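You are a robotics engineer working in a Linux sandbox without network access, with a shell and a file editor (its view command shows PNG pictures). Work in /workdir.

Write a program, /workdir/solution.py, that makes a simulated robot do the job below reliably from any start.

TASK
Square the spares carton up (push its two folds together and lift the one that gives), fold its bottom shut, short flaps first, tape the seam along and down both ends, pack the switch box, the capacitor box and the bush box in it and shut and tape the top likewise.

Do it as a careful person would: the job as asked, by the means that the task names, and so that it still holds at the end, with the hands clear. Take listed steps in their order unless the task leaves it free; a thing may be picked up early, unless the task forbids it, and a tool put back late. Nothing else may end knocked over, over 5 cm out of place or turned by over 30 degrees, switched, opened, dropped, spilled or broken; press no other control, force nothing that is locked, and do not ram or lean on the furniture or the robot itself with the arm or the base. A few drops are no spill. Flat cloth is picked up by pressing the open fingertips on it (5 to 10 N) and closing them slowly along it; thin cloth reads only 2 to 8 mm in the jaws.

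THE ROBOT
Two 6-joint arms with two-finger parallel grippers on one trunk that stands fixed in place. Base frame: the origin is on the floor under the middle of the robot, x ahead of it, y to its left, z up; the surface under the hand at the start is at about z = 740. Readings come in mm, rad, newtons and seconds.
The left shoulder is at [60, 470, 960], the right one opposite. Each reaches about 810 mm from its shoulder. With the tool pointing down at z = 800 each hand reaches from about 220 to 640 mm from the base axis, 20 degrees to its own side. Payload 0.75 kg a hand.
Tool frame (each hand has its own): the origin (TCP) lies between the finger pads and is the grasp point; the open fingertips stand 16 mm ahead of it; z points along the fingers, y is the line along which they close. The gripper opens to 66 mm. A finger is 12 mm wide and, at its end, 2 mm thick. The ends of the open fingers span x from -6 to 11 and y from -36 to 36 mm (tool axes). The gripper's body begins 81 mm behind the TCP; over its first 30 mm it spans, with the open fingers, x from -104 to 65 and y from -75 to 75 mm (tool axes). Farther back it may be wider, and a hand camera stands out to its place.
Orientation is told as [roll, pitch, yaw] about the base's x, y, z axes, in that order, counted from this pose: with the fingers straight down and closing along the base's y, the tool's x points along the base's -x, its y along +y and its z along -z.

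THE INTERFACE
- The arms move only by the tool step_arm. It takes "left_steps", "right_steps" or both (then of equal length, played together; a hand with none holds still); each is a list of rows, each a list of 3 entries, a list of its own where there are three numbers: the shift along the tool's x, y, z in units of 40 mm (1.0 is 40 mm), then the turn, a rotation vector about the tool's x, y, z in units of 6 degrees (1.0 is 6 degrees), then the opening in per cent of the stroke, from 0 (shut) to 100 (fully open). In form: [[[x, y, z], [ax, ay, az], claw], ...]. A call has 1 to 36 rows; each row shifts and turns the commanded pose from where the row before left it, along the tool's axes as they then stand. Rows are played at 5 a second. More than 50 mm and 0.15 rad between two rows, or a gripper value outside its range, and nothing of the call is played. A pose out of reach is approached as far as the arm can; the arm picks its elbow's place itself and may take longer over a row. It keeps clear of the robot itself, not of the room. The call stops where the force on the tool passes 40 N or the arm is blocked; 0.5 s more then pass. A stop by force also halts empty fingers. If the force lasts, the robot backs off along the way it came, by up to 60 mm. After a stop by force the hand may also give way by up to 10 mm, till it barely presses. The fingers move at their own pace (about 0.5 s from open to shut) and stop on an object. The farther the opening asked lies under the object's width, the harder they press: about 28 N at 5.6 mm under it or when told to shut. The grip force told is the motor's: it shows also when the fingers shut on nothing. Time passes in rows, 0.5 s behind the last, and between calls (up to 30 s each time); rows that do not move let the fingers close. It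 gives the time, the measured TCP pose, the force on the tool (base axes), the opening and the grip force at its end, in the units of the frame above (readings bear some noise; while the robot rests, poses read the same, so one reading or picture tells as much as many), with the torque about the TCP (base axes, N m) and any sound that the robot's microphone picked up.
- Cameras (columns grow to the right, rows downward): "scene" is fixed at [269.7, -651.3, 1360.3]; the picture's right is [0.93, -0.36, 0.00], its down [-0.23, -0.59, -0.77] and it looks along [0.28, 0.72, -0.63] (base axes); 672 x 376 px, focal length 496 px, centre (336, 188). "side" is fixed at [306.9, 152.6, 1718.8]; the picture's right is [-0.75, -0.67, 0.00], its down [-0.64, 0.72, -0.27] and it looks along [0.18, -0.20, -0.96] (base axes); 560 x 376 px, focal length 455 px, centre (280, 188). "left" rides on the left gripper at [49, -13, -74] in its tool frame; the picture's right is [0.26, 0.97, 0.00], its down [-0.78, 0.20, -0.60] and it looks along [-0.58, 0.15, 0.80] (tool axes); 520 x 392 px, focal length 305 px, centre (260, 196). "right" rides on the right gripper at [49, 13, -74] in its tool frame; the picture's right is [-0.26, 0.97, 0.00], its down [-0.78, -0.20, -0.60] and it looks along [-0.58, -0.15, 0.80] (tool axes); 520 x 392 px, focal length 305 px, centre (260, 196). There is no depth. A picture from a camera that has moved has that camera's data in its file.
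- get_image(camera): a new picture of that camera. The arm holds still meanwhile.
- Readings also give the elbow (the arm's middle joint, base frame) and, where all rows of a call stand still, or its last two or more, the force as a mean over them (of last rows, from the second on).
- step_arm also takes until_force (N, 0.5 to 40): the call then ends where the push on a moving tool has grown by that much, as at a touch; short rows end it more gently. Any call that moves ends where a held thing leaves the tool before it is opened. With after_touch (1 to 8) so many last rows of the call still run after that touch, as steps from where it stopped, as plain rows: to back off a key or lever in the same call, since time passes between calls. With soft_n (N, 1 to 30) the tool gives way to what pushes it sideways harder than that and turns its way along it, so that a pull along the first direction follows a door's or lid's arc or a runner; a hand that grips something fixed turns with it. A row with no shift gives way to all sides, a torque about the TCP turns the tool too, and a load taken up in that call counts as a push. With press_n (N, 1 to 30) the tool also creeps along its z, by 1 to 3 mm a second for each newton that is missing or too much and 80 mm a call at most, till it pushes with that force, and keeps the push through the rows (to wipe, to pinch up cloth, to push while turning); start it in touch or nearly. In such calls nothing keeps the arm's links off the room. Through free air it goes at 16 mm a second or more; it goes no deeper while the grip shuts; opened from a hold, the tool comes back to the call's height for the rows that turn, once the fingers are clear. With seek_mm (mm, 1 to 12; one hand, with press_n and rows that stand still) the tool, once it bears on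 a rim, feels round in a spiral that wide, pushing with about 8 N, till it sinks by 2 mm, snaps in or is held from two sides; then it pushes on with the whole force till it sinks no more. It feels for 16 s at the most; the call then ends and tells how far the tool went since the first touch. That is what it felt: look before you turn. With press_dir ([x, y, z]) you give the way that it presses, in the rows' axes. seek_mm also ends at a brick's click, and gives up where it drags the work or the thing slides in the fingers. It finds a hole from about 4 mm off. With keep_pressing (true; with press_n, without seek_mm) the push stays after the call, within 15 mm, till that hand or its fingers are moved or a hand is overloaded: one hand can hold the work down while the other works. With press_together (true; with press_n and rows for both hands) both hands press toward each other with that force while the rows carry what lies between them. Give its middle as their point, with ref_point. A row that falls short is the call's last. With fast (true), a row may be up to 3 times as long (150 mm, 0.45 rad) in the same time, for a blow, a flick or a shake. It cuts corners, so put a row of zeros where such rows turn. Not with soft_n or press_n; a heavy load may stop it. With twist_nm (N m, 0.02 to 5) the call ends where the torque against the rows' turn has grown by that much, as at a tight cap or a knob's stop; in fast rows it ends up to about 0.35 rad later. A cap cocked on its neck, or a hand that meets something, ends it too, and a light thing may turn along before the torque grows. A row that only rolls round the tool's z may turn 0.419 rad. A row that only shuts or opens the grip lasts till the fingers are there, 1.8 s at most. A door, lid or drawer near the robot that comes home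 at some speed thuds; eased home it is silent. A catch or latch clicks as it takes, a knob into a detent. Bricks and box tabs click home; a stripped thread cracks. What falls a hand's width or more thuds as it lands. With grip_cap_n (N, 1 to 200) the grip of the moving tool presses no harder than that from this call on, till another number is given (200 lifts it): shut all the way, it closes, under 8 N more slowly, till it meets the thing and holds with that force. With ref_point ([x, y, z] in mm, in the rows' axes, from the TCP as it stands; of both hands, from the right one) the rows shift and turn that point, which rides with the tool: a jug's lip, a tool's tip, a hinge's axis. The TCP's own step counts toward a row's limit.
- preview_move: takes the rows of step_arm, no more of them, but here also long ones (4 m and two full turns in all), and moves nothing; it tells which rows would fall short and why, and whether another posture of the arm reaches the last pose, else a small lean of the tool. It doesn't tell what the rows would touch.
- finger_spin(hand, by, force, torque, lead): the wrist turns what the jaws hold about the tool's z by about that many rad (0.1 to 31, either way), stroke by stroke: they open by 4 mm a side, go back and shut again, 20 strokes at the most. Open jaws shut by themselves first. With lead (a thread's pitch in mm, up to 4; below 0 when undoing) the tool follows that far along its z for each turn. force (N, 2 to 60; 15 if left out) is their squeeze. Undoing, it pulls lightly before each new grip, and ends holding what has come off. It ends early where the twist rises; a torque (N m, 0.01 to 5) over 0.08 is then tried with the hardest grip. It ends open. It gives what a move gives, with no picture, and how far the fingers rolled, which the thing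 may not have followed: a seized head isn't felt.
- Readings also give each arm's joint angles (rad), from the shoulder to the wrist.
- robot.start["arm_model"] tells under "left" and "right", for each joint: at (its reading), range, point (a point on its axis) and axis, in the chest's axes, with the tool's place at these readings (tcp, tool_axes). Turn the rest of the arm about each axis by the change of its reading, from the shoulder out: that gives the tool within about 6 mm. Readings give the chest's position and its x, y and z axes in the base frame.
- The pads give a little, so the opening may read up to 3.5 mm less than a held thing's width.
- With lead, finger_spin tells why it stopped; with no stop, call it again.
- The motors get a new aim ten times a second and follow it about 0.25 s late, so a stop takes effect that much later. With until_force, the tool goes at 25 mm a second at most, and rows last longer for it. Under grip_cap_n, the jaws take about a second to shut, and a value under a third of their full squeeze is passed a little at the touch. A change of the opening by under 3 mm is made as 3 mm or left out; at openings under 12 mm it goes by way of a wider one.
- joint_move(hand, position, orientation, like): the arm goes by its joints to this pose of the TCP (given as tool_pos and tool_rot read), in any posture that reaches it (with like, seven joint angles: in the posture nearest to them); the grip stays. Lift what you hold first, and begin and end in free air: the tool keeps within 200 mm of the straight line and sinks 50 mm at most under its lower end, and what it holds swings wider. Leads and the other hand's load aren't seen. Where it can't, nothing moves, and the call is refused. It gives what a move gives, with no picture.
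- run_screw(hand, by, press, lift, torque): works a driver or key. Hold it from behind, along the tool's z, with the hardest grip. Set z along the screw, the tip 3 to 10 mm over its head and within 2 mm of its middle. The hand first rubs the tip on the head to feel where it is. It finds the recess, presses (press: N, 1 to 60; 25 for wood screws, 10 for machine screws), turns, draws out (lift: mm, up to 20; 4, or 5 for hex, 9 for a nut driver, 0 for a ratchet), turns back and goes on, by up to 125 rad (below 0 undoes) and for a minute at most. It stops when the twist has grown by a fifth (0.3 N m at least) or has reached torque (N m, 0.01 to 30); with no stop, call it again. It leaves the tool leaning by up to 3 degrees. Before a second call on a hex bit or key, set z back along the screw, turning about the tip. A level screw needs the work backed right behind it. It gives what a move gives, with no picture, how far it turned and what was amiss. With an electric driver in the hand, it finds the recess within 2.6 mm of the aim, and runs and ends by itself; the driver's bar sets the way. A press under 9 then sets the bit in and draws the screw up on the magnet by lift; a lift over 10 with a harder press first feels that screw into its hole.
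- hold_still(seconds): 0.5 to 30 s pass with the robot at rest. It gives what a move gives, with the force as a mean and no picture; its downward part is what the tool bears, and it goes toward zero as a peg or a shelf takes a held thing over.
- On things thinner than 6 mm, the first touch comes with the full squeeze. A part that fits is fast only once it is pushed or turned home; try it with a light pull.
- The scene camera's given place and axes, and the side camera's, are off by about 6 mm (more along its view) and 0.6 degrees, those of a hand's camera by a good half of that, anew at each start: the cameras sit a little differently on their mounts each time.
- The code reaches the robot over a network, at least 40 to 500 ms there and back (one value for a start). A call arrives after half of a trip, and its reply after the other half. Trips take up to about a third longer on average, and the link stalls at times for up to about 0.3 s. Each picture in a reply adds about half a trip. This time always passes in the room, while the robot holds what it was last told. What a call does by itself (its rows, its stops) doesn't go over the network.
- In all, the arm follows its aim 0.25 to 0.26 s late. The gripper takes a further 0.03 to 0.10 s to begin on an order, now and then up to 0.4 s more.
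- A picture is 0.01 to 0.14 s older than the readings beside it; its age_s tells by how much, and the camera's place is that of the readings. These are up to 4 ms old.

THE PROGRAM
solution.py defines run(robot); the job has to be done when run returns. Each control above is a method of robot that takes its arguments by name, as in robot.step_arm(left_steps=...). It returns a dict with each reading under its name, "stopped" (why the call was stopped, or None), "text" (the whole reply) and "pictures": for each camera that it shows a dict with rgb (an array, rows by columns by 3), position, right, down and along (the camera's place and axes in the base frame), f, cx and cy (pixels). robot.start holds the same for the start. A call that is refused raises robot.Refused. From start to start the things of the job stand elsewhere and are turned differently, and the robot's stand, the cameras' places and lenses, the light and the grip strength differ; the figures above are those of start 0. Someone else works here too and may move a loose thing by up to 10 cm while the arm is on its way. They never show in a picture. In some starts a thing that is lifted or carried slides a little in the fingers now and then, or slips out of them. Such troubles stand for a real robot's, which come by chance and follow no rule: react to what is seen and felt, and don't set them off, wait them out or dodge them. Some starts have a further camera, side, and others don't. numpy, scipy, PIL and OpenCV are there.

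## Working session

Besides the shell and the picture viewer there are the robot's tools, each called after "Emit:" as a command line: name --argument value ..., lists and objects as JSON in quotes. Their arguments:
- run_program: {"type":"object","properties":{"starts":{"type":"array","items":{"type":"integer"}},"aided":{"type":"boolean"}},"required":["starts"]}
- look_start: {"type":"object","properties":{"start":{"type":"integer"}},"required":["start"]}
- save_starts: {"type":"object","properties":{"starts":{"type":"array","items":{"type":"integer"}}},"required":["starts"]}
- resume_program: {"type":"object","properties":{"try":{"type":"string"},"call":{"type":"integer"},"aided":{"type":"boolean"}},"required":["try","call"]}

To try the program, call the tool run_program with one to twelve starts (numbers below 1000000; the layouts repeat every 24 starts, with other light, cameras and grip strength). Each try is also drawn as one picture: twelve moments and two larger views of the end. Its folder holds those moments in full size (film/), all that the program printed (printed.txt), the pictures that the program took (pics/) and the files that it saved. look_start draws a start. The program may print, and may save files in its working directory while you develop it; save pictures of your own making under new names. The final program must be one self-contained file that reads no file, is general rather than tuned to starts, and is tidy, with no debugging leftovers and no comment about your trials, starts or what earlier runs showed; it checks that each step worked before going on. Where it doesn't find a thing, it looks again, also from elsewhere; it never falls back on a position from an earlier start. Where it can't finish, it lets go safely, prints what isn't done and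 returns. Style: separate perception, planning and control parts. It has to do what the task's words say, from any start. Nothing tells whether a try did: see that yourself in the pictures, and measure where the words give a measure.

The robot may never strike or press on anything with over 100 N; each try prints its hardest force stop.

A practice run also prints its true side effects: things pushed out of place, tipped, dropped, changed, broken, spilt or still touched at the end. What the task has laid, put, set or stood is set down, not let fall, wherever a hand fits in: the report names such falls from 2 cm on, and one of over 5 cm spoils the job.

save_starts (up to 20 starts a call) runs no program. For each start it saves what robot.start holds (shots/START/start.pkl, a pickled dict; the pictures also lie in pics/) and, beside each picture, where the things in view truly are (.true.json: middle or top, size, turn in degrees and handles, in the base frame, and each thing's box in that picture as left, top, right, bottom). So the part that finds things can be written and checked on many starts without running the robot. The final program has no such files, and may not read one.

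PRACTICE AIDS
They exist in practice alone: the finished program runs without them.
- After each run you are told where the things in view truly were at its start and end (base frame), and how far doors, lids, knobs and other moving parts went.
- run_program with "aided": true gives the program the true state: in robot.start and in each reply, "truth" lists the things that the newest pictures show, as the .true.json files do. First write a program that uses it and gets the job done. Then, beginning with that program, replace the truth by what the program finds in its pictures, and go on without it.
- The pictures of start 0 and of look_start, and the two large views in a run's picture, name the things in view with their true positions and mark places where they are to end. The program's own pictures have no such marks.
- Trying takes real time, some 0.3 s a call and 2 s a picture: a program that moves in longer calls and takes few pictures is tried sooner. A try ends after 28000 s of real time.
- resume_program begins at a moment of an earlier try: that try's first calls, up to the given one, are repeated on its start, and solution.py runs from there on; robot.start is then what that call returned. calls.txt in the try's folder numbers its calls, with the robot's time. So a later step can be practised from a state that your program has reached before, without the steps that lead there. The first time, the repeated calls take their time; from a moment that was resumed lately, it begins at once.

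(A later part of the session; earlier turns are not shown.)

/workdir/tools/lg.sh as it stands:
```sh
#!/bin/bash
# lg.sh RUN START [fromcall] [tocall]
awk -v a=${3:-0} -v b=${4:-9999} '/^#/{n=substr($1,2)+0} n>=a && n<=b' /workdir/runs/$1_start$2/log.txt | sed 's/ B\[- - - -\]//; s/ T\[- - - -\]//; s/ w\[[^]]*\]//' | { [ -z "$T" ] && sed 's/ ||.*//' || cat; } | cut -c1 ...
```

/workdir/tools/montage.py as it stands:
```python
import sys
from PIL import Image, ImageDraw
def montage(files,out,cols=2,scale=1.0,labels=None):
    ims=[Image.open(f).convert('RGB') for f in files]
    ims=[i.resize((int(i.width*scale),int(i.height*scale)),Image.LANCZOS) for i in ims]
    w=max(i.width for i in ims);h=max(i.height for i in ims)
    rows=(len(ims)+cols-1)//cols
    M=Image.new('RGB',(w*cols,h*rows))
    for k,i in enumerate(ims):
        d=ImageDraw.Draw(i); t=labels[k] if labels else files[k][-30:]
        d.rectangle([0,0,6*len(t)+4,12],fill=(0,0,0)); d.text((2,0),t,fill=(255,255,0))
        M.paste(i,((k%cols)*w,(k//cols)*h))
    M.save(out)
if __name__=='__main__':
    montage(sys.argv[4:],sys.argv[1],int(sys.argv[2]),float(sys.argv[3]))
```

Emit:
run_program --starts '[0,6,9,14]' --aided true

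```text
start 0: the program ran to its end; ended at 699 s after 433 calls; force stops 0; side effects: boxed bushes on the floor; work shorts was pushed out of place; spares carton right is still touched; tape gun is still touched; boxed bushes was dropped, not set down; picture: runs/067_start0/film.png
truly, at the start (base frame, mm): spares carton middle [401.0, -5.0, 742.0], turned -101.0 degrees; switch box middle [582.0, 282.0, 762.0], turned -78.0 degrees; spares carton inside top [359.0, 3.0, 818.0], turned -101.0 degrees; capacitor box middle [415.0, 256.0, 761.0], turned -85.0 degrees; bush box middle [498.0, 269.0, 759.0], turned -81.0 degrees; spares carton back wall middle [371.0, -152.0, 751.0], turned to 178.0 degrees (shut 90.0, open 0.0); spares carton back bottom flap middle [286.0, -135.0, 751.0], turned to 0.0 degrees (shut 90.0, open 0.0); spares carton right wall middle [364.0, -187.0, 744.0], turned to 2.0 degrees (shut 90.0, open 0.0); spares carton right bottom flap middle [283.0, -170.0, 744.0], turned to -0.0 degrees (shut 90.0, open 0.0); spares carton front bottom flap middle [316.0, 12.0, 742.0], turned to 0.0 degrees (shut 90.0, open 0.0); spares carton left wall middle [408.0, 29.0, 748.0], turned to 2.0 degrees (shut 90.0, open 0.0); spares carton left bottom flap middle [327.0, 46.0, 748.0], turned to 0.0 degrees (shut 90.0, open 0.0); spares carton back top flap middle [456.0, -169.0, 751.0], turned to 0.0 degrees (shut 90.0, open 0.0); spares carton right top flap middle [445.0, -203.0, 744.0], turned to -0.0 degrees (shut 90.0, open 0.0); spares tray middle [498.0, 269.0, 746.0], turned -81.0 degrees; spares carton front top flap middle [485.0, -22.0, 742.0], turned to 0.0 degrees (shut 90.0, open 0.0)
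truly, at the end (base frame, mm): spares carton middle [420.0, -49.0, 874.0], turned 99.0 degrees; switch box middle [268.0, 23.0, 758.0], turned 143.0 degrees; capacitor box middle [307.0, 93.0, 757.0], turned 143.0 degrees; spares carton right wall middle [469.0, 64.0, 821.0], turned to 92.4 degrees (shut 90.0, open 0.0); spares carton right bottom flap middle [450.0, 18.0, 789.0], turned to 88.7 degrees (shut 90.0, open 0.0); red tape gun middle [467.0, -175.0, 1005.0], turned -96.0 degrees; spares carton right top flap middle [510.0, 78.0, 891.0], turned to 1.2 degrees (shut 90.0, open 0.0); spares carton front bottom flap middle [410.0, -59.0, 798.0], turned to 51.5 degrees (shut 90.0, open 0.0); spares carton left top flap middle [545.0, -140.0, 918.0], turned to 1.4 degrees (shut 90.0, open 0.0); spares carton front top flap middle [465.0, -33.0, 946.0], turned to 2.4 degrees (shut 90.0, open 0.0); spares carton back bottom flap middle [490.0, -58.0, 754.0], turned to 58.5 degrees (shut 90.0, open 0.0); spares carton back wall middle [552.0, -44.0, 795.0], turned to 87.6 degrees (shut 90.0, open 0.0); spares carton left wall middle [504.0, -156.0, 848.0], turned to 92.4 degrees (shut 90.0, open 0.0); spares carton back top flap middle [613.0, -28.0, 843.0], turned to -48.5 degrees (shut 90.0, open 0.0); spares tray middle [499.0, 269.0, 746.0], turned -81.0 degrees; blue work shorts middle [670.0, -328.0, 751.0], its own corners (two of the hem, then the upper outer ends) [[589.0, -114.0, 747.0], [586.0, -135.0, 748.0], [874.0, -393.0, 751.0], [878.0, -394.0, 745.0]], the middle of its top edge [779.0, -566.0, 742.0], 37% lying open
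truly, parts that move: spares carton back wall turns from 90 (shut) to 0 (open) degrees: 178 at the start, 45 to 178 on the way, 87.6 at the end; spares carton back bottom flap turns from 90 (shut) to 0 (open) degrees: 0 at the start, 0 to 90.3 on the way, 58.5 at the end; spares carton right wall turns from 90 (shut) to 0 (open) degrees: 2 at the start, 2 to 135 on the way, 92.4 at the end; spares carton right bottom flap turns from 90 (shut) to 0 (open) degrees: -0 at the start, -0.3 to 133.8 on the way, 88.7 at the end; spares carton front bottom flap turns from 90 (shut) to 0 (open) degrees: 0 at the start, 0 to 90.3 on the way, 51.5 at the end; spares carton left wall turns from 90 (shut) to 0 (open) degrees: 2 at the start, 2 to 135 on the way, 92.4 at the end; spares carton left bottom flap turns from 90 (shut) to 0 (open) degrees: 0 at the start, -0.9 to 134.5 on the way, 88.8 at the end; spares carton back top flap turns from 90 (shut) to 0 (open) degrees: 0 at the start, -93.3 to 3.7 on the way, -48.5 at the end

start 6: the program ran to its end; ended at 143 s after 85 calls; force stops 0; side effects: none; picture: runs/067_start6/film.png
truly, at the start (base frame, mm): spares carton middle [471.0, 52.0, 742.0], turned -89.0 degrees; switch box middle [567.0, 272.0, 762.0], turned -79.0 degrees; spares carton inside top [429.0, 51.0, 818.0], turned -89.0 degrees; capacitor box middle [398.0, 249.0, 761.0], turned -86.0 degrees; bush box middle [483.0, 260.0, 759.0], turned -82.0 degrees; spares carton back bottom flap middle [387.0, -99.0, 751.0], turned to 0.0 degrees (shut 90.0, open 0.0); spares carton front bottom flap middle [384.0, 51.0, 742.0], turned to 0.0 degrees (shut 90.0, open 0.0); spares carton left bottom flap middle [388.0, 86.0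, 748.0], turned to 0.0 degrees (shut 90.0, open 0.0); spares carton back wall middle [473.0, -98.0, 751.0], turned to 178.0 degrees (shut 90.0, open 0.0); spares carton left wall middle [470.0, 87.0, 748.0], turned to 2.0 degrees (shut 90.0, open 0.0); spares tray middle [483.0, 260.0, 746.0], turned -82.0 degrees; spares carton back top flap middle [559.0, -97.0, 751.0], turned to 0.0 degrees (shut 90.0, open 0.0); spares carton front top flap middle [557.0, 53.0, 742.0], turned to 0.0 degrees (shut 90.0, open 0.0); spares carton left top flap middle [553.0, 88.0, 748.0], turned to 0.0 degrees (shut 90.0, open 0.0); red tape gun middle [436.0, -309.0, 769.0], turned 13.0 degrees
truly, at the end (base frame, mm): spares carton middle [437.0, -86.0, 742.0], turned -91.0 degrees; switch box middle [567.0, 272.0, 762.0], turned -79.0 degrees; capacitor box middle [398.0, 249.0, 761.0], turned -86.0 degrees; bush box middle [483.0, 260.0, 759.0], turned -82.0 degrees; spares carton right bottom flap middle [353.0, -196.0, 819.0], turned to -0.0 degrees (shut 90.0, open 0.0); spares carton left bottom flap middle [356.0, 28.0, 819.0], turned to 0.0 degrees (shut 90.0, open 0.0); spares carton back bottom flap middle [351.0, -83.0, 895.0], turned to 0.0 degrees (shut 90.0, open 0.0); spares carton left wall middle [439.0, 27.0, 819.0], turned to 90.7 degrees (shut 90.0, open 0.0); spares carton right wall middle [436.0, -197.0, 819.0], turned to 90.7 degrees (shut 90.0, open 0.0); spares carton front bottom flap middle [351.0, -85.0, 742.0], turned to 0.6 degrees (shut 90.0, open 0.0); spares carton back wall middle [437.0, -84.0, 895.0], turned to 89.3 degrees (shut 90.0, open 0.0); red tape gun middle [440.0, -316.0, 769.0], turned 9.0 degrees; spares carton left top flap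 middle [521.0, 26.0, 819.0], turned to 0.0 degrees (shut 90.0, open 0.0); spares carton right top flap middle [518.0, -198.0, 819.0], turned to 0.1 degrees (shut 90.0, open 0.0); spares carton back top flap middle [523.0, -85.0, 895.0], turned to 0.0 degrees (shut 90.0, open 0.0); spares carton front top flap middle [523.0, -87.0, 742.0], turned to 0.2 degrees (shut 90.0, open 0.0)
truly, parts that move: spares carton back bottom flap turns from 90 (shut) to 0 (open) degrees: 0 at the start, 0 to 0 on the way, 0 at the end; spares carton front bottom flap turns from 90 (shut) to 0 (open) degrees: 0 at the start, 0 to 0.6 on the way, 0.6 at the end; spares carton left bottom flap turns from 90 (shut) to 0 (open) degrees: 0 at the start, 0 to 0 on the way, 0 at the end; spares carton back wall turns from 90 (shut) to 0 (open) degrees: 178 at the start, 45 to 178 on the way, 89.3 at the end; spares carton left wall turns from 90 (shut) to 0 (open) degrees: 2 at the start, 2 to 135 on the way, 90.7 at the end; spares carton back top flap turns from 90 (shut) to 0 (open) degrees: 0 at the start, 0 to 0 on the way, 0 at the end; spares carton front top flap turns from 90 (shut) to 0 (open) degrees: 0 at the start, 0 to 0.2 on the way, 0.2 at the end; spares carton left top flap turns from 90 (shut) to 0 (open) degrees: 0 at the start, 0 to 0 on the way, 0 at the end

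start 9: the program ran to its end; ended at 344 s after 223 calls; force stops 0; side effects: none; picture: runs/067_start9/film.png
truly, at the start (base frame, mm): spares carton middle [405.0, 38.0, 742.0], turned -68.0 degrees; switch box middle [543.0, 274.0, 762.0], turned -97.0 degrees; spares carton inside top [366.0, 22.0, 818.0], turned -68.0 degrees; capacitor box middle [376.0, 304.0, 761.0], turned -104.0 degrees; bush box middle [459.0, 289.0, 759.0], turned -100.0 degrees; spares carton left bottom flap middle [315.0, 39.0, 748.0], turned to 0.0 degrees (shut 90.0, open 0.0); spares carton front bottom flap middle [325.0, 5.0, 742.0], turned to 0.0 degrees (shut 90.0, open 0.0); spares tray middle [459.0, 289.0, 746.0], turned -100.0 degrees; spares carton left wall middle [392.0, 71.0, 748.0], turned to 2.0 degrees (shut 90.0, open 0.0); spares carton back bottom flap middle [382.0, -133.0, 751.0], turned to 0.0 degrees (shut 90.0, open 0.0); spares carton back wall middle [462.0, -101.0, 751.0], turned to 178.0 degrees (shut 90.0, open 0.0); spares carton right bottom flap middle [399.0, -164.0, 744.0], turned to -0.0 degrees (shut 90.0, open 0.0); spares carton left top flap middle [468.0, 102.0, 748.0], turned to 0.0 degrees (shut 90.0, open 0.0); spares carton front top flap middle [485.0, 71.0, 742.0], turned to 0.0 degrees (shut 90.0, open 0.0); spares carton right wall middle [475.0, -133.0, 744.0], turned to 2.0 degrees (shut 90.0, open 0.0); spares carton back top flap middle [542.0, -68.0, 751.0], turned to 0.0 degrees (shut 90.0, open 0.0)
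truly, at the end (base frame, mm): spares carton middle [308.0, 111.0, 864.0], turned -34.0 degrees; switch box middle [543.0, 274.0, 762.0], turned -97.0 degrees; spares carton inside top [350.0, 171.0, 912.0], turned -34.0 degrees; capacitor box middle [379.0, 308.0, 761.0], turned -105.0 degrees; bush box middle [459.0, 289.0, 759.0], turned -100.0 degrees; spares carton left bottom flap middle [289.0, 213.0, 914.0], turned to 89.9 degrees (shut 90.0, open 0.0); spares carton back bottom flap middle [371.0, 203.0, 921.0], turned to 90.1 degrees (shut 90.0, open 0.0); spares carton front bottom flap middle [328.0, 139.0, 915.0], turned to 90.2 degrees (shut 90.0, open 0.0); spares carton right bottom flap middle [410.0, 129.0, 914.0], turned to 89.9 degrees (shut 90.0, open 0.0); spares carton right wall middle [444.0, 111.0, 870.0], turned to 89.8 degrees (shut 90.0, open 0.0); spares carton back wall middle [395.0, 237.0, 876.0], turned to 90.2 degrees (shut 90.0, open 0.0); spares carton front top flap middle [313.0, 117.0, 778.0], turned to 1.3 degrees (shut 90.0, open 0.0); spares carton right top flap middle [448.0, 116.0, 788.0], turned to 0.0 degrees (shut 90.0, open 0.0); spares tray middle [459.0, 289.0, 746.0], turned -100.0 degrees; red tape gun middle [462.0, -348.0, 769.0], turned -5.0 degrees; leaflet middle [774.0, 45.0, 873.0], turned -100.0 degrees
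truly, parts that move: spares carton left bottom flap turns from 90 (shut) to 0 (open) degrees: 0 at the start, -1.2 to 134.6 on the way, 89.9 at the end; spares carton front bottom flap turns from 90 (shut) to 0 (open) degrees: 0 at the start, 0 to 90.3 on the way, 90.2 at the end; spares carton left wall turns from 90 (shut) to 0 (open) degrees: 2 at the start, 2 to 135 on the way, 89.8 at the end; spares carton back bottom flap turns from 90 (shut) to 0 (open) degrees: 0 at the start, 0 to 90.3 on the way, 90.1 at the end; spares carton back wall turns from 90 (shut) to 0 (open) degrees: 178 at the start, 45 to 178 on the way, 90.2 at the end; spares carton right bottom flap turns from 90 (shut) to 0 (open) degrees: -0 at the start, -0.1 to 134.5 on the way, 89.9 at the end; spares carton left top flap turns from 90 (shut) to 0 (open) degrees: 0 at the start, 0 to 0 on the way, 0 at the end; spares carton front top flap turns from 90 (shut) to 0 (open) degrees: 0 at the start, -1.4 to 2.1 on the way, 1.3 at the end

start 14: the program ran to its end; ended at 260 s after 160 calls; force stops 0; side effects: tape gun is still touched; picture: runs/067_start14/film.png
truly, at the start (base frame, mm): spares carton middle [423.0, 14.0, 742.0], turned -104.0 degrees; switch box middle [542.0, 263.0, 762.0], turned -109.0 degrees; spares carton inside top [382.0, 24.0, 818.0], turned -104.0 degrees; capacitor box middle [385.0, 328.0, 761.0], turned -116.0 degrees; bush box middle [463.0, 295.0, 759.0], turned -113.0 degrees; spares tray middle [463.0, 295.0, 746.0], turned -113.0 degrees; spares carton back bottom flap middle [303.0, -111.0, 751.0], turned to 0.0 degrees (shut 90.0, open 0.0); spares carton front bottom flap middle [339.0, 35.0, 742.0], turned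 to 0.0 degrees (shut 90.0, open 0.0); spares carton left bottom flap middle [352.0, 68.0, 748.0], turned to 0.0 degrees (shut 90.0, open 0.0); spares carton back wall middle [387.0, -132.0, 751.0], turned to 178.0 degrees (shut 90.0, open 0.0); spares carton left wall middle [432.0, 48.0, 748.0], turned to 2.0 degrees (shut 90.0, open 0.0); spares carton back top flap middle [470.0, -153.0, 751.0], turned to 0.0 degrees (shut 90.0, open 0.0); spares carton left top flap middle [512.0, 28.0, 748.0], turned to 0.0 degrees (shut 90.0, open 0.0); spares carton front top flap middle [507.0, -7.0, 742.0], turned to 0.0 degrees (shut 90.0, open 0.0)
truly, at the end (base frame, mm): spares carton middle [337.0, -171.0, 864.0], turned -36.0 degrees; switch box middle [542.0, 263.0, 762.0], turned -109.0 degrees; spares carton inside top [381.0, -108.0, 906.0], turned -36.0 degrees; capacitor box middle [385.0, 328.0, 761.0], turned -116.0 degrees; bush box middle [463.0, 295.0, 759.0], turned -113.0 degrees; red tape gun middle [445.0, -355.0, 774.0], turned 0.0 degrees; spares carton right top flap middle [472.0, -173.0, 782.0], turned to 0.1 degrees (shut 90.0, open 0.0); spares carton front top flap middle [337.0, -170.0, 778.0], turned to 0.4 degrees (shut 90.0, open 0.0); spares carton right wall middle [472.0, -173.0, 864.0], turned to 89.9 degrees (shut 90.0, open 0.0); spares carton left bottom flap middle [321.0, -65.0, 910.0], turned to 87.1 degrees (shut 90.0, open 0.0); spares carton right bottom flap middle [441.0, -151.0, 910.0], turned to 87.1 degrees (shut 90.0, open 0.0); spares carton left wall middle [290.0, -43.0, 864.0], turned to 89.9 degrees (shut 90.0, open 0.0); spares carton front bottom flap middle [354.0, -146.0, 936.0], turned to 52.0 degrees (shut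 90.0, open 0.0); spares carton back bottom flap middle [409.0, -70.0, 936.0], turned to 51.6 degrees (shut 90.0, open 0.0); spares carton back top flap middle [426.0, -46.0, 778.0], turned to -0.1 degrees (shut 90.0, open 0.0); spares carton back wall middle [426.0, -46.0, 864.0], turned to 90.1 degrees (shut 90.0, open 0.0)
truly, parts that move: spares carton back bottom flap turns from 90 (shut) to 0 (open) degrees: 0 at the start, 0 to 90.3 on the way, 51.6 at the end; spares carton front bottom flap turns from 90 (shut) to 0 (open) degrees: 0 at the start, 0 to 90.3 on the way, 52 at the end; spares carton left bottom flap turns from 90 (shut) to 0 (open) degrees: 0 at the start, -0.4 to 134.6 on the way, 87.1 at the end; spares carton back wall turns from 90 (shut) to 0 (open) degrees: 178 at the start, 45 to 178 on the way, 90.1 at the end; spares carton left wall turns from 90 (shut) to 0 (open) degrees: 2 at the start, 2 to 135 on the way, 89.9 at the end; spares carton back top flap turns from 90 (shut) to 0 (open) degrees: 0 at the start, -0.2 to 3.1 on the way, -0.1 at the end; spares carton left top flap turns from 90 (shut) to 0 (open) degrees: 0 at the start, 0 to 0 on the way, 0 at the end; spares carton front top flap turns from 90 (shut) to 0 (open) degrees: 0 at the start, -1.9 to 2.5 on the way, 0.4 at the end
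```

```bash
cd /workdir && for s in 0 6 9 14; do echo "== $s"; grep 'SEE\|STEP\|STOP\|SOUND\|UNREACH\|SHORT\|Mishap\|Error\|GRIP\|BOX' runs/067_start$s/log.txt | cut -c1-150 | awk '{ if ($0==p) c++; else { if (c) print "   x" c+1; print; c=0 }; p=$0 }' | head -70; done
```

```text
== 0
STEP 0 drag from call 32
STEP 1 opening from call 46
SEE opened [440 -85] yaw 0.9 lying sh 33.7 [0 0 0 0]
STEP 2 crease from call 65
SEE lying [438 -93] yaw -0.1 lying sh 90.7 [0 0 0 0]
STEP 3 stand from call 83
SEE standing [363 -12] yaw 14.9 up sh 87.6 [-1 0 0 1]
STEP 4 shorts from call 101
SEE shorts [364 -11] yaw 14.9 up sh 87.6 [80 80 0 1]
STEP 5 longs from call 117
SEE longs [366 -8] yaw 18.9 up sh 92.3 [89 89 53 53]
STEP 6 slide from call 138
SEE slid [385 -107] yaw 53.9 up sh 89.9 [87 87 51 51]
STEP 7 take from call 153
   GRIP [12 -4 -7] [1 -2 1]
STEP 8 tape from call 166
   GRIP [10 1 -5] [3 -2 0]
   SOUND heard: rip
   SOUND heard: snap
   SOUND heard: rip
STEP 9 back from call 207
SEE taped [392 -109] yaw 57.9 up sh 90.1 [87 87 53 53]
STEP 10 slide from call 218
SEE slid [412 -24] yaw 0.9 up sh 89.5 [87 87 51 52]
STEP 11 lay from call 233
SEE laid [450 -21] yaw 0.9 lying sh 90.0 [0 0 0 0]
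STEP 12 stand from call 250
SEE standing [332 -2] yaw 13.9 up sh 90.1 [-2 -1 0 1]
STEP 13 spread from call 268
SEE spread [277 32] yaw -37.1 up sh 90.1 [-1 -1 -13 -50]
STEP 14 pack from call 292
BOX switch box [-15 -8 18]
BOX capacitor box [64 -19 17]
   SOUND heard: thud
BOX bush box [-10 3 -725]
SEE full [325 -145] yaw 28.9 up sh 92.6 [1 -1 -13 -50]
STEP 15 shorts from call 343
SEE shorts [418 -161] yaw 47.9 up sh 91.0 [1 -1 -13 -50]
STEP 16 longs from call 359
   UNREACH 360 left [515 -38 947] [0 0 0] 0.0 room 0.03 [ 0.8  0.8  0.9  0.1  0.8 -3. ]
   UNREACH 365 left [520 -33 889] [0 0 0] 2.2 room 0.03 [ 0.8  0.8  1.   0.1  0.6 -3. ]
   UNREACH 366 left [452 -108 911] [0 0 0] 0.1 room 0.03 [ 1.1  1.   0.7 -0.4  0.9 -2.7]
SEE longs [425 -229] yaw -68.1 up sh 89.9 [-1 1 -50 -1]
STEP 17 slide from call 378
   UNREACH 379 left [516 -192 903] [-168 195 -37] 8.3 room -0.04 [ 0.9  1.1  0.5 -2.7 -1.8  2.9]
   UNREACH 384 left [515 -192 851] [-182 161 11] 18.2 room 0.03 [ 0.8  1.2  0.4 -2.4 -1.8  3. ]
   UNREACH 385 left [503 -197 851] [-180 157 20] 21.1 room 0.03 [ 0.9  1.2  0.4 -2.3 -1.8  3. ]
   UNREACH 387 left [317 -60 851] [-17 -11 2] 120.0 room -0.06 [ 1.2  0.6  1.7 -3.  -0.1  3. ]
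   UNREACH 389 left [306 -52 901] [0 0 0] 0.0 room -0.12 [ 1.2  0.6  1.3 -0.3  0.9  2.4]
SEE slid [415 -67] yaw 5.9 up sh 92.6 [-1 -1 -50 1]
STEP 18 take from call 395
   GRIP [11 -3 -7] [0 -2 1]
STEP 19 tape from call 408
   SHORT right hand out of reach, approached as far as the arm can: row 26 (row 26: the arm can't take that pose from this posture; short by 5.0 mm an
   SHORT right hand out of reach, approached as far as the arm can: row 14 (row 14: the arm can't take that pose from this posture; short by 2.0 mm an
   GRIP [14 0 -10] [-4 -2 0]
   STOPPED stopped in row 7 (left hand): the arm was blocked (hand on something outside); the commanded pose is now the measured one
    raise Mishap(reply["stopped"]) if reply["stopped"] else OutOfReach("a pose is out of reach")
dbg.Mishap: stopped in row 7 (left hand): the arm was blocked (hand on something outside); the commanded pose is now the measured one
== 6
STEP 0 drag from call 32
STEP 1 opening from call 46
SEE opened [441 -76] yaw 1.5 lying sh 43.6 [0 0 0 0]
STEP 2 crease from call 65
SEE lying [438 -82] yaw -0.5 lying sh 90.7 [0 0 0 0]
STEP 3 stand from call 83
   SHORT left hand out of reach, approached as far as the arm can: row 4 (row 4: the arm would meet the robot's body; short by 4.0 mm and 0.0 rad)
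    raise Mishap(reply["stopped"]) if reply["stopped"] else OutOfReach("a pose is out of reach")
== 9
STEP 0 drag from call 32
STEP 1 opening from call 46
SEE opened [441 -85] yaw 0.6 lying sh 33.8 [0 0 0 0]
STEP 2 crease from call 65
SEE lying [438 -96] yaw -0.4 lying sh 88.0 [0 0 0 0]
STEP 3 stand from call 83
SEE standing [364 -12] yaw 13.6 up sh 89.2 [-1 1 0 1]
STEP 4 shorts from call 101
SEE shorts [366 -11] yaw 14.6 up sh 88.8 [80 80 0 1]
STEP 5 longs from call 117
SEE longs [371 -6] yaw 18.6 up sh 91.1 [88 88 53 53]
STEP 6 slide from call 137
SEE slid [388 -108] yaw 55.6 up sh 89.9 [87 87 52 52]
STEP 7 take from call 152
   GRIP [0 -2 1] [2 1 1]
STEP 8 tape from call 165
   GRIP [-5 0 -2] [-1 1 1]
   SOUND heard: rip
   SOUND heard: rip, rip, rip
   SOUND heard: rip, rip
   SOUND heard: rip
   SOUND heard: snap, rip, snap, rip
   SOUND heard: snap
STEP 9 back from call 206
SEE taped [357 169] yaw 55.6 up sh 89.8 [90 90 90 90]
STEP 10 slide from call 218
   UNREACH 219 right [438 113 976] [-95 -112 -83] 12.8 room -0.12 [ 0.9  1.1  0.5 -2.7 -1.9 -3.1]
   SHORT right hand out of reach, approached as far as the arm can: row 12 (row 12: joint 5, 6 at its end (1 is at the shoulder); short by 9.0 mm and 
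   UNREACH 221 right [438 113 976] [-95 -112 -83] 12.8 room -0.12 [ 0.9  1.1  0.5 -2.7 -1.9 -3.1]
   SHORT right hand out of reach, approached as far as the arm can: row 1 (row 1: joint 5, 6 at its end (1 is at the shoulder); short by 24.0 mm and 0
   UNREACH 222 right [438 113 976] [-95 -112 -83] 12.8 room -0.12 [ 0.9  1.1  0.5 -2.7 -1.9 -3.1]
   SHORT right hand out of reach, approached as far as the arm can: row 1 (row 1: joint 5, 6 at its end (1 is at the shoulder); short by 19.0 mm and 0
   UNREACH 223 right [438 113 976] [-95 -112 -83] 12.8 room -0.12 [ 0.9  1.1  0.5 -2.7 -1.9 -3.1]
   SHORT right hand out of reach, approached as far as the arm can: row 1 (row 1: joint 5, 6 at its end (1 is at the shoulder); short by 11.0 mm and 0
    if first<=i<=last: print('STEP',i,f.__name__,'from call',s.b.n); f()
    raise Mishap("an arm does not get to its place")
dbg.Mishap: an arm does not get to its place
== 14
STEP 0 drag from call 32
STEP 1 opening from call 46
SEE opened [439 -85] yaw 1.2 lying sh 33.9 [0 0 0 0]
STEP 2 crease from call 65
SEE lying [433 -97] yaw -0.8 lying sh 89.8 [0 0 0 0]
STEP 3 stand from call 83
SEE standing [367 -15] yaw 15.2 up sh 88.1 [0 -1 0 0]
STEP 4 shorts from call 101
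SEE shorts [368 -14] yaw 15.2 up sh 88.1 [80 80 0 0]
STEP 5 longs from call 117
SEE longs [371 -11] yaw 18.2 up sh 92.3 [89 89 53 53]
STEP 6 slide from call 138
SEE slid [388 -109] yaw 54.2 up sh 89.9 [87 87 52 52]
STEP 7 take from call 153
   STOPPED stopped in row 3 (right hand): the held thing left the tool; the commanded pose is now the measured one
    raise Mishap(reply["stopped"]) if reply["stopped"] else OutOfReach("a pose is out of reach")
dbg.Mishap: stopped in row 3 (right hand): the held thing left the tool; the commanded pose is now the measured one
```

View /workdir/runs/067_start0/film.png

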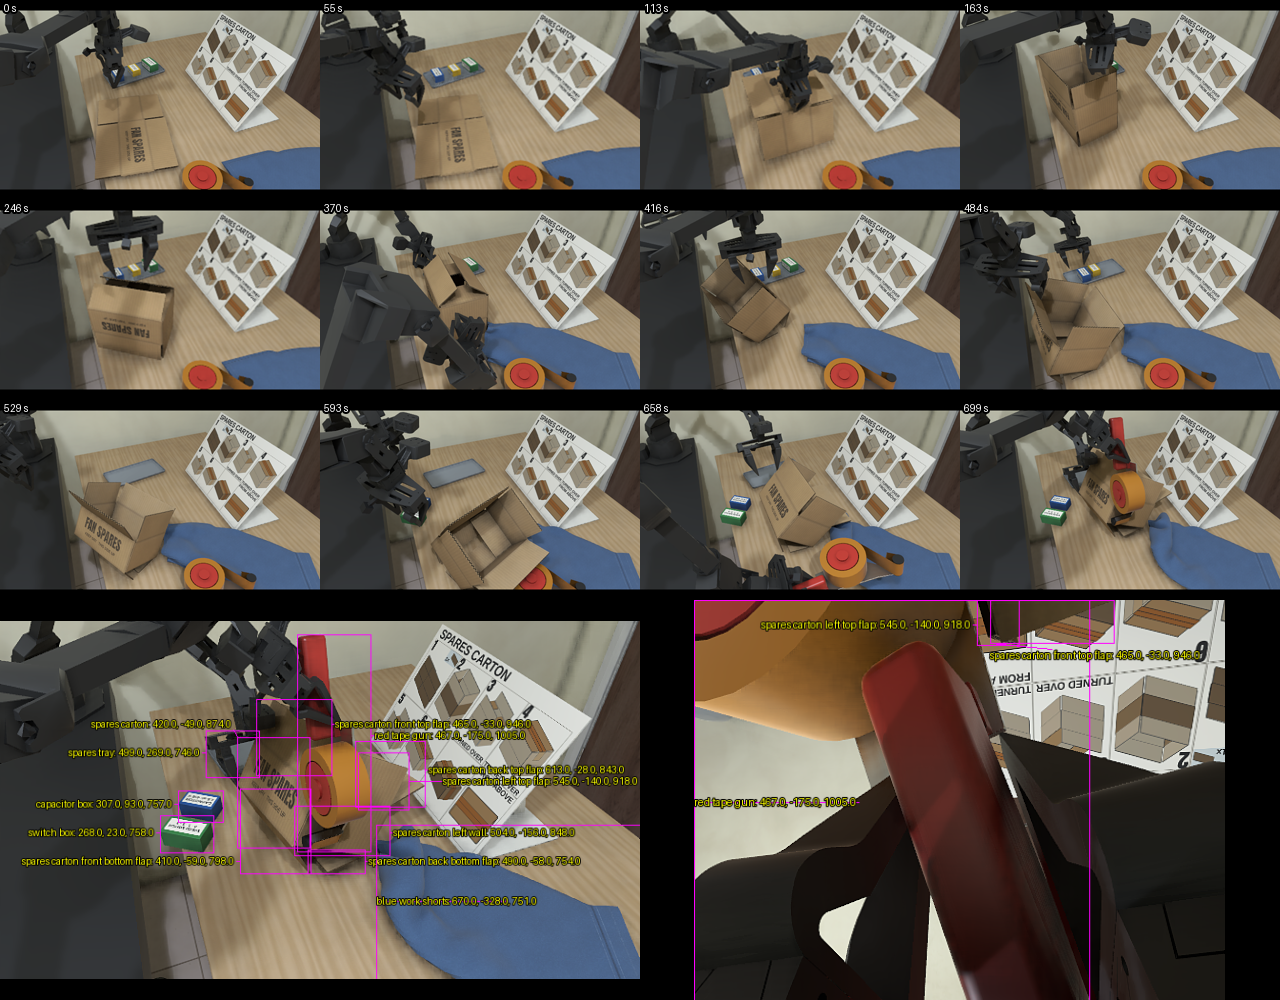

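```bash
cd /workdir && tools/lg.sh 067 0 153 210 | cut -c1-130; echo ======; T=1 tools/lg.sh 067 9 152 210 | sed 's/ a[0-9-]* B\[/ B[/; s/ T\[.*//' | cut -c1-140
```

```text
#154 251s |r [419 -391 799] e[-1 -1 -5] F[-2 -1 1]
#158 253s |r [411 -388 754] e[-1 0 -5] F[-2 -1 2]
#159 257s |r [411 -388 753] e[-1 0 -6] F[-2 -1 0] o22
#160 259s |r [386 -390 798] e[-1 -2 -6] F[4 0 -8] o22
#161 261s |r [386 -389 799] e[-2 -1 -5] F[2 1 -6] o22
#162 262s |r [381 -390 846] e[-2 -3 -8] F[4 0 -9] o22
   GRIP [12 -4 -7] [1 -2 1]
STEP 8 tape from call 166
#167 265s |l [322 -58 1008] e[1 2 -1] F[-2 5 -2]
#172 269s |l [319 -62 929] e[-2 -1 3] F[-2 2 18]
#173 277s |r [567 -224 1115] e[0 -5 -7] F[-5 -2 -8] o22
#174 278s |r [550 -211 1045] e[0 -4 -9] F[5 2 -5] o22
     roller [-161 -5 -57] lean 0 true [-155 -3 -56] [2 1 -1]
   GRIP [10 1 -5] [3 -2 0]
#180 281s |r [521 -181 1043] e[-4 6 -10] F[7 0 -4] o22
     roller [-114 1 -58] lean -1 true [-127 -4 -59] [-2 -2 4]
#182 284s |r [519 -179 1101] e[-6 8 -7] F[2 -1 -6] o22
     roller [-111 3 0] lean -2 true [-126 -5 -3] [-3 -2 4]
   SOUND heard: rip
#184 287s |r [509 -178 1112] e[3 -4 -3] F[6 0 4] o22
     roller [-108 -1 10] lean 0 true [-120 -7 8] [-5 -1 4]
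   SOUND heard: snap
#186 290s |r [401 -98 1108] e[-9 6 -10] F[4 3 1] o22
     roller [16 -3 4] lean 3 true [20 -64 18] [-5 -18 -3]
   SOUND heard: rip
#188 294s |l [242 1 1004] e[2 3 0] F[1 -4 1]
#189 297s |l [470 37 977] e[2 6 0] F[-6 4 0]
#190 300s |r [316 -40 1102] e[-12 4 -17] F[-2 -3 -5] o22
     roller [95 -10 -2] lean 10 true [97 -92 24] [-8 -25 -3]
#192 302s |l [413 -44 924] e[3 4 0] F[0 0 12]
#193 306s |r [252 7 1099] e[-8 1 -10] F[0 -5 -6] o22
     roller [146 -9 -3] lean 19 true [151 -63 8] [-8 -16 -3]
#195 308s |r [259 7 1087] e[2 -1 -4] F[-3 3 -1] o22
     roller [122 0 -12] lean 24 true [131 -56 -3] [-7 -17 -4]
#197 313s |r [195 56 1031] e[11 -5 -6] F[1 -5 -4] o22
     roller [113 -1 -18] lean 55 true [129 -59 -16] [-5 -17 -5]
#199 315s |r [195 57 991] e[11 -4 -4] F[-1 0 -2] o22
     roller [113 1 -57] lean 55 true [130 -57 -57] [-5 -18 -5]
#201 319s |r [230 25 1036] e[-10 5 -4] F[-6 9 -3] o22
     roller [138 2 -58] lean 30 true [153 -58 -52] [-3 -18 -5]
#203 322s |r [238 20 1144] e[0 -1 -8] F[0 1 -6] o22
     roller [161 -2 42] lean 20 true [177 -60 52] [-3 -18 -5]
#205 324s |l [469 34 989] e[1 3 -3] F[-1 0 -2]
#206 327s |r [423 -116 1206] e[-1 -3 -5] F[-5 -2 -8] o22
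     roller [-1 -5 105] lean 0 true [8 -45 110] [-6 -11 -4]
STEP 9 back from call 207
#208 335s |r [408 -388 848] e[-4 0 -6] F[0 1 -2] o20
#209 336s |r [409 -386 788] e[-3 2 -6] F[-2 0 -1] o20
#210 338s |r [414 -386 757] e[2 2 -2] F[-3 0 1] o20
======
#153 238s |r [414 -367 802] e[1 4 -2] F[-2 -1 1] || [389 -108 864] y55 B[52 52 87 87]
#157 240s |r [415 -368 758] e[2 4 -1] F[-2 1 1] || [389 -108 864] y55 B[52 52 87 87]
#158 244s |r [416 -369 757] e[3 3 -2] F[-2 0 2] o22 || [389 -108 864] y55 B[52 52 87 87]
#159 246s |r [389 -365 802] e[1 4 -2] F[1 1 -7] o22 || [389 -108 864] y55 B[52 52 87 87]
#160 248s |r [388 -365 802] e[0 4 -2] F[1 1 -7] o22 || [389 -108 864] y55 B[52 52 87 87]
#161 249s |r [383 -365 850] e[0 3 -4] F[1 3 -7] o22 || [389 -108 864] y55 B[52 52 87 87]
   GRIP [0 -2 1] [2 1 1]
STEP 8 tape from call 165
#166 252s |l [326 -62 1009] e[3 1 0] F[-2 6 -2] || [388 -108 864] y55 B[52 52 87 87]
#171 255s |l [324 -65 928] e[0 -1 2] F[-1 1 20] || [388 -109 864] y55 B[90 90 90 90]
#172 263s |r [572 -215 1117] e[1 3 -1] F[-6 -2 -7] o22 || [388 -109 864] y55 B[90 90 90 90]
#173 264s |r [557 -203 1046] e[1 4 -5] F[6 2 -2] o22 || [388 -109 864] y55 B[90 90 90 90]
     roller [-157 2 -53] lean -1 true [-155 4 -47] [-3 1 0]
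   GRIP [-5 0 -2] [-1 1 1]
#179 267s |r [525 -181 1041] e[-2 8 -4] F[8 0 -3] o22 || [388 -109 864] y55 B[90 90 90 90]
     roller [-115 6 -52] lean -1 true [-125 6 -54] [0 0 3]
#181 270s |r [522 -177 1100] e[-5 13 1] F[3 -2 -4] o23 || [388 -109 864] y55 B[90 90 90 90]
     roller [-109 9 8] lean -2 true [-123 11 5] [2 0 5]
   SOUND heard: rip
#183 272s |r [507 -170 1109] e[-2 7 2] F[4 1 5] o22 || [388 -109 864] y55 B[90 90 90 90]
     roller [-95 6 16] lean -1 true [-93 10 15] [5 0 -1]
   SOUND heard: rip, rip, rip
#185 276s |r [405 -103 1111] e[-6 7 3] F[3 2 6] o22 || [388 -109 864] y55 B[90 90 90 90]
     roller [12 4 16] lean 4 true [11 1 15] [2 -1 0]
#187 280s |l [244 -7 1003] e[3 0 -1] F[2 -6 0] || [388 -108 864] y55 B[90 90 90 90]
#188 282s |l [469 33 978] e[2 0 1] F[-4 3 -1] || [388 -108 864] y55 B[90 90 90 90]
   SOUND heard: rip, rip
#189 285s |r [321 -48 1113] e[-7 5 4] F[-1 -3 5] o22 || [388 -108 864] y55 B[90 90 90 90]
     roller [91 2 17] lean 11 true [90 -1 14] [1 -1 0]
#191 288s |l [415 -47 923] e[2 1 0] F[0 1 12] || [388 -109 864] y55 B[90 90 90 90]
   SOUND heard: rip
#192 291s |r [251 -4 1094] e[-9 3 -7] F[-1 -4 -7] o22 || [388 -109 864] y55 B[90 90 90 90]
     roller [147 -5 0] lean 19 true [145 -10 -2] [1 -2 -1]
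#194 293s |r [262 -6 1081] e[4 -1 -3] F[-3 1 -3] o22 || [388 -109 864] y55 B[90 90 90 90]
     roller [118 1 -10] lean 25 true [126 -1 -14] [2 -1 -4]
   SOUND heard: snap, rip, snap, rip
#196 298s |r [194 42 1030] e[8 -2 -3] F[-1 -5 -5] o23 || [388 -109 864] y55 B[90 90 90 90]
     roller [118 2 -15] lean 55 true [126 1 -28] [0 0 -7]
#198 300s |r [193 42 988] e[7 -2 -3] F[-2 1 -4] o23 || [388 -109 864] y55 B[90 90 90 90]
     roller [118 0 -57] lean 55 true [126 0 -69] [1 0 -7]
#200 303s |r [239 10 1036] e[-2 3 4] F[-4 7 0] o23 || [388 -109 864] y55 B[90 90 90 90]
     roller [129 6 -50] lean 30 true [144 0 -58] [1 -2 -7]
#202 306s |r [238 9 1141] e[0 0 -3] F[-2 1 -6] o23 || [388 -109 864] y55 B[90 90 90 90]
     roller [162 0 47] lean 20 true [175 -2 41] [0 0 -6]
   SOUND heard: snap
#204 309s |l [470 35 985] e[2 2 -7] F[1 -1 -2] || [446 -10 912] y57 B[90 90 90 90]
#205 312s |r [424 -117 1201] e[0 2 -2] F[-2 -1 -5] o22 || [445 -10 913] y58 B[90 90 90 90]
     roller [2 1 108] lean 0 true [8 0 106] [0 0 -2]
STEP 9 back from call 206
#207 319s |r [413 -368 850] e[0 3 -4] F[0 1 -2] o22 || [444 -10 916] y58 B[90 90 90 90]
#208 320s |r [414 -367 792] e[1 4 -2] F[-1 1 -2] o22 || [444 -10 917] y58 B[90 90 90 90]
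#209 322s |r [416 -367 760] e[4 5 1] F[-3 -1 0] o22 || [445 -10 917] y59 B[90 90 90 90]
#210 324s |r [416 -367 758] e[3 5 -1] F[0 -1 2] || [445 -10 918] y59 B[90 90 90 90]
```

```bash
cd /workdir && ls runs/067_start9/pics | sed -n '150,260p' | grep png | tr '\n' ' '; cat tools/crop.py; grep -n "^#\|SOUND" runs/067_start9/log.txt | head -0; sed -n '175,206p' runs/067_start9/calls.txt | cut -c1-120
```

```text
138_left.png 139_right.png 152_scene.png 153_side.png 154_left.png 155_right.png 156_side.png 158_scene.png 159_side.png 160_left.png 161_right.png 168_scene.png 169_side.png 170_left.png 171_right.png 172_side.png 174_scene.png 175_side.png 176_right.png 182_scene.png 183_side.png 184_left.png 185_right.png 187_scene.png 188_side.png 189_left.png 190_right.png 194_side.png 195_scene.png 196_side.png 197_left.png 198_right.png 200_side.png 202_side.png 204_side.png 206_side.png 211_side.png 214_side.png 216_side.png 219_side.png 221_side.png 223_side.png 225_side.png 228_side.png 236_scene.png 237_side.png 238_left.png 239_right.png 240_side.png 241_scene.png """crop.py regex x0 y0 x1 y1 scale cols [skip] -> view/a.png from the last run"""
import cv2,numpy as np,glob,sys,re,os
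R=sorted(glob.glob('/workdir/runs/*/'))[-int(os.environ.get('K',1))]; a=sys.argv; x0,y0,x1,y1=map(int,a[2:6]); k=float(a[6]); n=int(a[7])
fs=[f for f in sorted(glob.glob(R+'pics/*.png')) if '/000_' not in f and re.search(a[1],os.path.basename(f))][int(a[8]) if len(a)>8 else 0:]
ims=[cv2.putText(cv2.resize(cv2.imread(f)[y0:y1,x0:x1],None,fx=k,fy=k,interpolation=cv2.INTER_CUBIC),os.path.basename(f)[:-4],(3,14),0,0.5,(0,255,255),1) for f in fs]
while len(ims)%n: ims.append(ims[0]*0)
cv2.imwrite('/workdir/view/a.png',np.vstack([np.hstack(ims[i:i+n]) for i in range(0,len(ims),n)]))
175 264.2 s get_image
176 264.3 s get_image
177 264.4 s get_image
178 264.5 s get_image
179 266.9 s step_arm
180 267.0 s get_image
181 269.6 s step_arm
182 269.7 s get_image
183 272.2 s step_arm
184 272.2 s get_image
185 276.0 s step_arm
186 276.1 s get_image
187 279.5 s step_arm
188 282.1 s step_arm
189 285.1 s step_arm
190 285.1 s get_image
191 287.6 s step_arm
192 291.4 s step_arm
193 291.4 s get_image
194 293.2 s step_arm
195 293.3 s get_image
196 297.5 s step_arm
197 297.6 s get_image
198 299.8 s step_arm
199 299.8 s get_image
200 303.4 s step_arm
201 303.5 s get_image
202 306.3 s step_arm
203 306.4 s get_image
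204 308.8 s step_arm
205 311.7 s step_arm
206 311.7 s get_image
```

```bash
cd /workdir && ls runs/067_start9/pics | grep png | tail -32 | tr '\n' ' '; python3 tools/montage.py view/a.png 3 0.8 runs/067_start9/film/*0[6-9]*.png runs/067_start9/film/*1[01]*.png 2>&1 | tail -1; ls runs/067_start9/film
```

```text
176_right.png 182_scene.png 183_side.png 184_left.png 185_right.png 187_scene.png 188_side.png 189_left.png 190_right.png 194_side.png 195_scene.png 196_side.png 197_left.png 198_right.png 200_side.png 202_side.png 204_side.png 206_side.png 211_side.png 214_side.png 216_side.png 219_side.png 221_side.png 223_side.png 225_side.png 228_side.png 236_scene.png 237_side.png 238_left.png 239_right.png 240_side.png 241_scene.png 00_0s.png
01_24s.png
02_52s.png
03_68s.png
04_95s.png
05_125s.png
06_152s.png
07_180s.png
08_215s.png
09_249s.png
10_298s.png
11_344s.png
```

View /workdir/runs/067_start9/film.png

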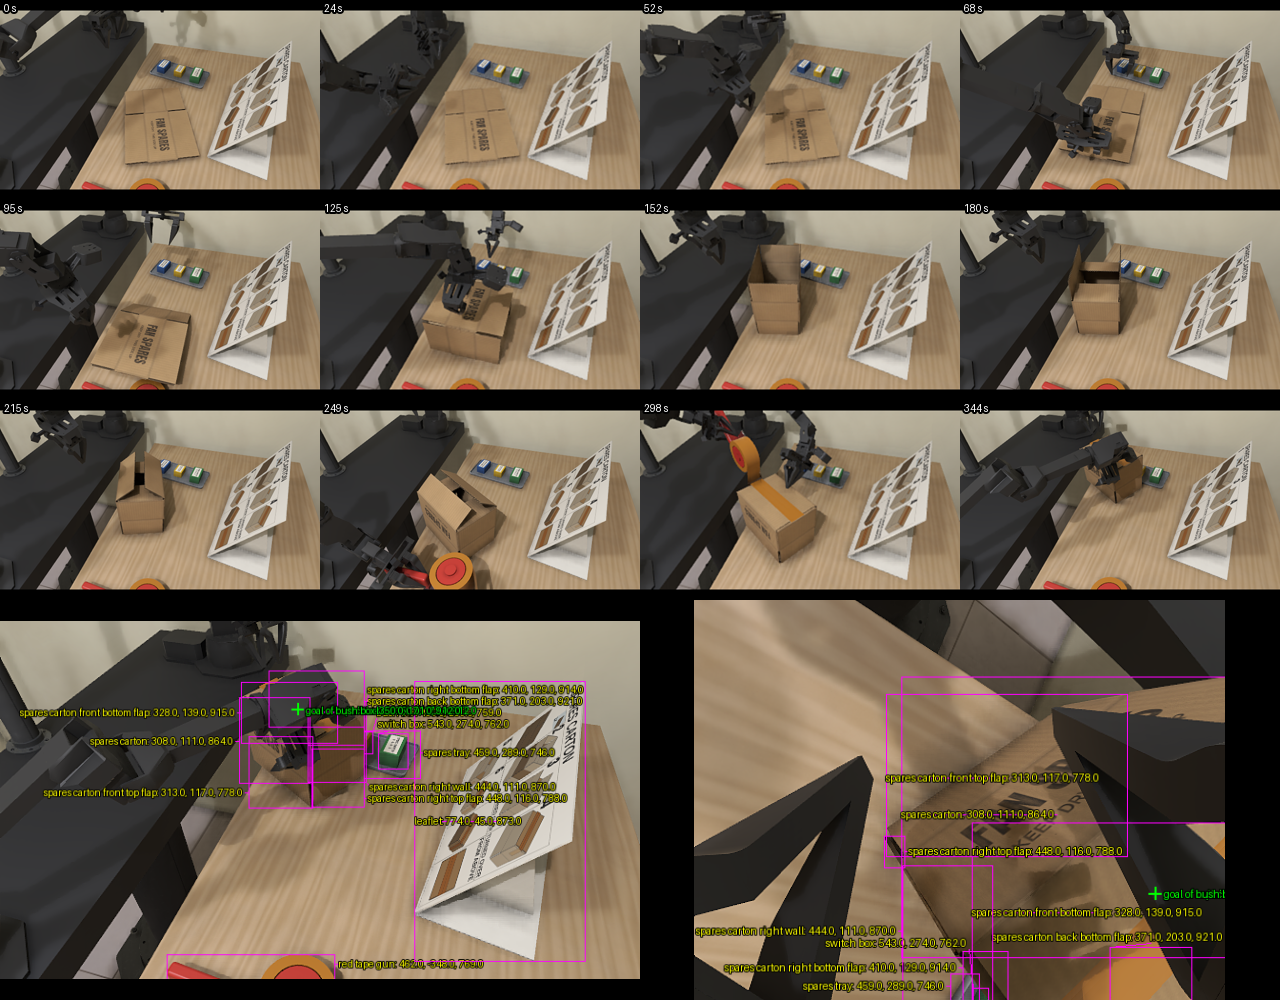

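```bash
cd /workdir && python3 - <<'E'
import cv2,numpy as np
R='runs/067_start9/pics/'
ims=[]
for f in ('216_side','219_side','221_side','223_side','225_side','228_side'):
    im=cv2.imread(R+f+'.png'); ims.append(cv2.putText(im,f,(3,14),0,0.5,(0,255,255),1))
a=np.vstack([np.hstack(ims[:3]),np.hstack(ims[3:])]); cv2.imwrite('view/a.png',a)
E
grep -n "side" runs/067_start9/pics/2[12]*_side.json | head -0; sed -n '203,206p' runs/067_start9/calls.txt
```

```text
203 306.4 s get_image
204 308.8 s step_arm
205 311.7 s step_arm
206 311.7 s get_image
```

View /workdir/view/a.png

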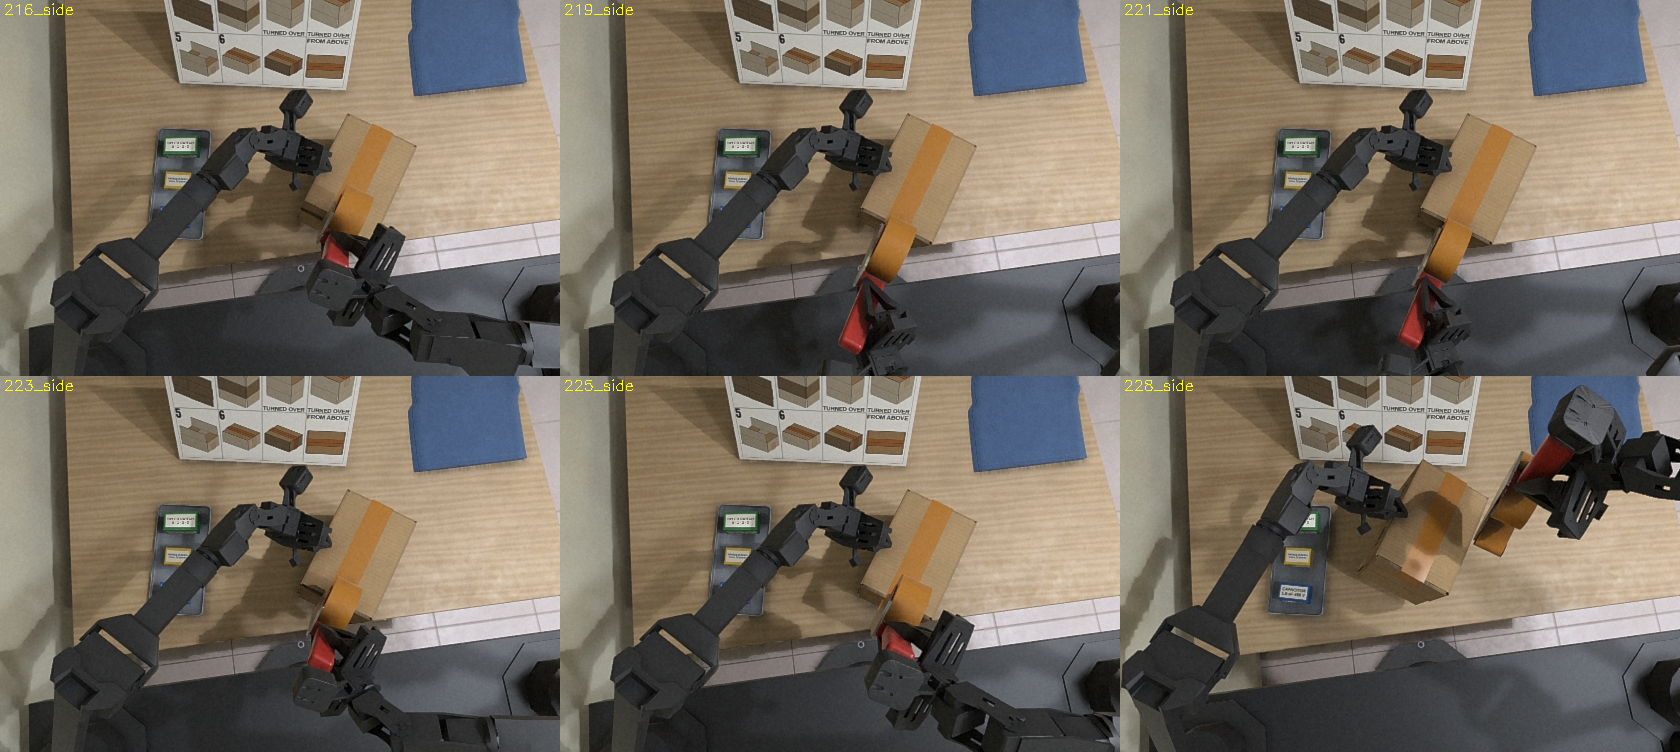

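```bash
cd /workdir && python3 - <<'E'
import cv2,numpy as np
R='runs/067_start9/pics/'
a=cv2.resize(cv2.imread(R+'228_side.png')[40:260,190:410],None,fx=3,fy=3,interpolation=cv2.INTER_CUBIC)
b=cv2.resize(cv2.imread(R+'225_side.png')[70:290,230:450],None,fx=3,fy=3,interpolation=cv2.INTER_CUBIC)
c=cv2.resize(cv2.imread(R+'238_left.png'),None,fx=660/392,fy=660/392,interpolation=cv2.INTER_CUBIC)[:660]
cv2.imwrite('view/a.png',np.hstack([b,a,c[:,150:750]]))
E
T=1 tools/lg.sh 067 9 206 218 | cut -c1-180
```

```text
#207 319s |r [413 -368 850] e[0 3 -4] F[0 1 -2] o22 || [444 -10 916] y58 a90 B[90 90 90 90] T[- 0 0 0]
#208 320s |r [414 -367 792] e[1 4 -2] F[-1 1 -2] o22 || [444 -10 917] y58 a90 B[90 90 90 90] T[- 0 0 0]
#209 322s |r [416 -367 760] e[4 5 1] F[-3 -1 0] o22 || [445 -10 917] y59 a90 B[90 90 90 90] T[- 0 0 0]
#210 324s |r [416 -367 758] e[3 5 -1] F[0 -1 2] || [445 -10 918] y59 a90 B[90 90 90 90] T[- 0 0 0]
#211 325s |r [414 -369 807] e[1 3 -2] F[3 0 -1] || [445 -10 918] y59 a90 B[90 90 90 90] T[- 0 0 0]
#212 329s |l [231 110 1072] e[3 0 1] F[2 -2 2] |r [277 -253 1089] e[1 1 1] F[0 0 -1] || [357 169 870] y55 a90 B[90 90 90 90] T[1 2 0 0]
SEE taped [357 169] yaw 55.6 up sh 89.8 [90 90 90 90]
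STEP 10 slide from call 218
   UNREACH 219 right [438 113 976] [-95 -112 -83] 12.8 room -0.12 [ 0.9  1.1  0.5 -2.7 -1.9 -3.1]
   SHORT right hand out of reach, approached as far as the arm can: row 12 (row 12: joint 5, 6 at its end (1 is at the shoulder); short by 9.0 mm and 0.035 rad)
```

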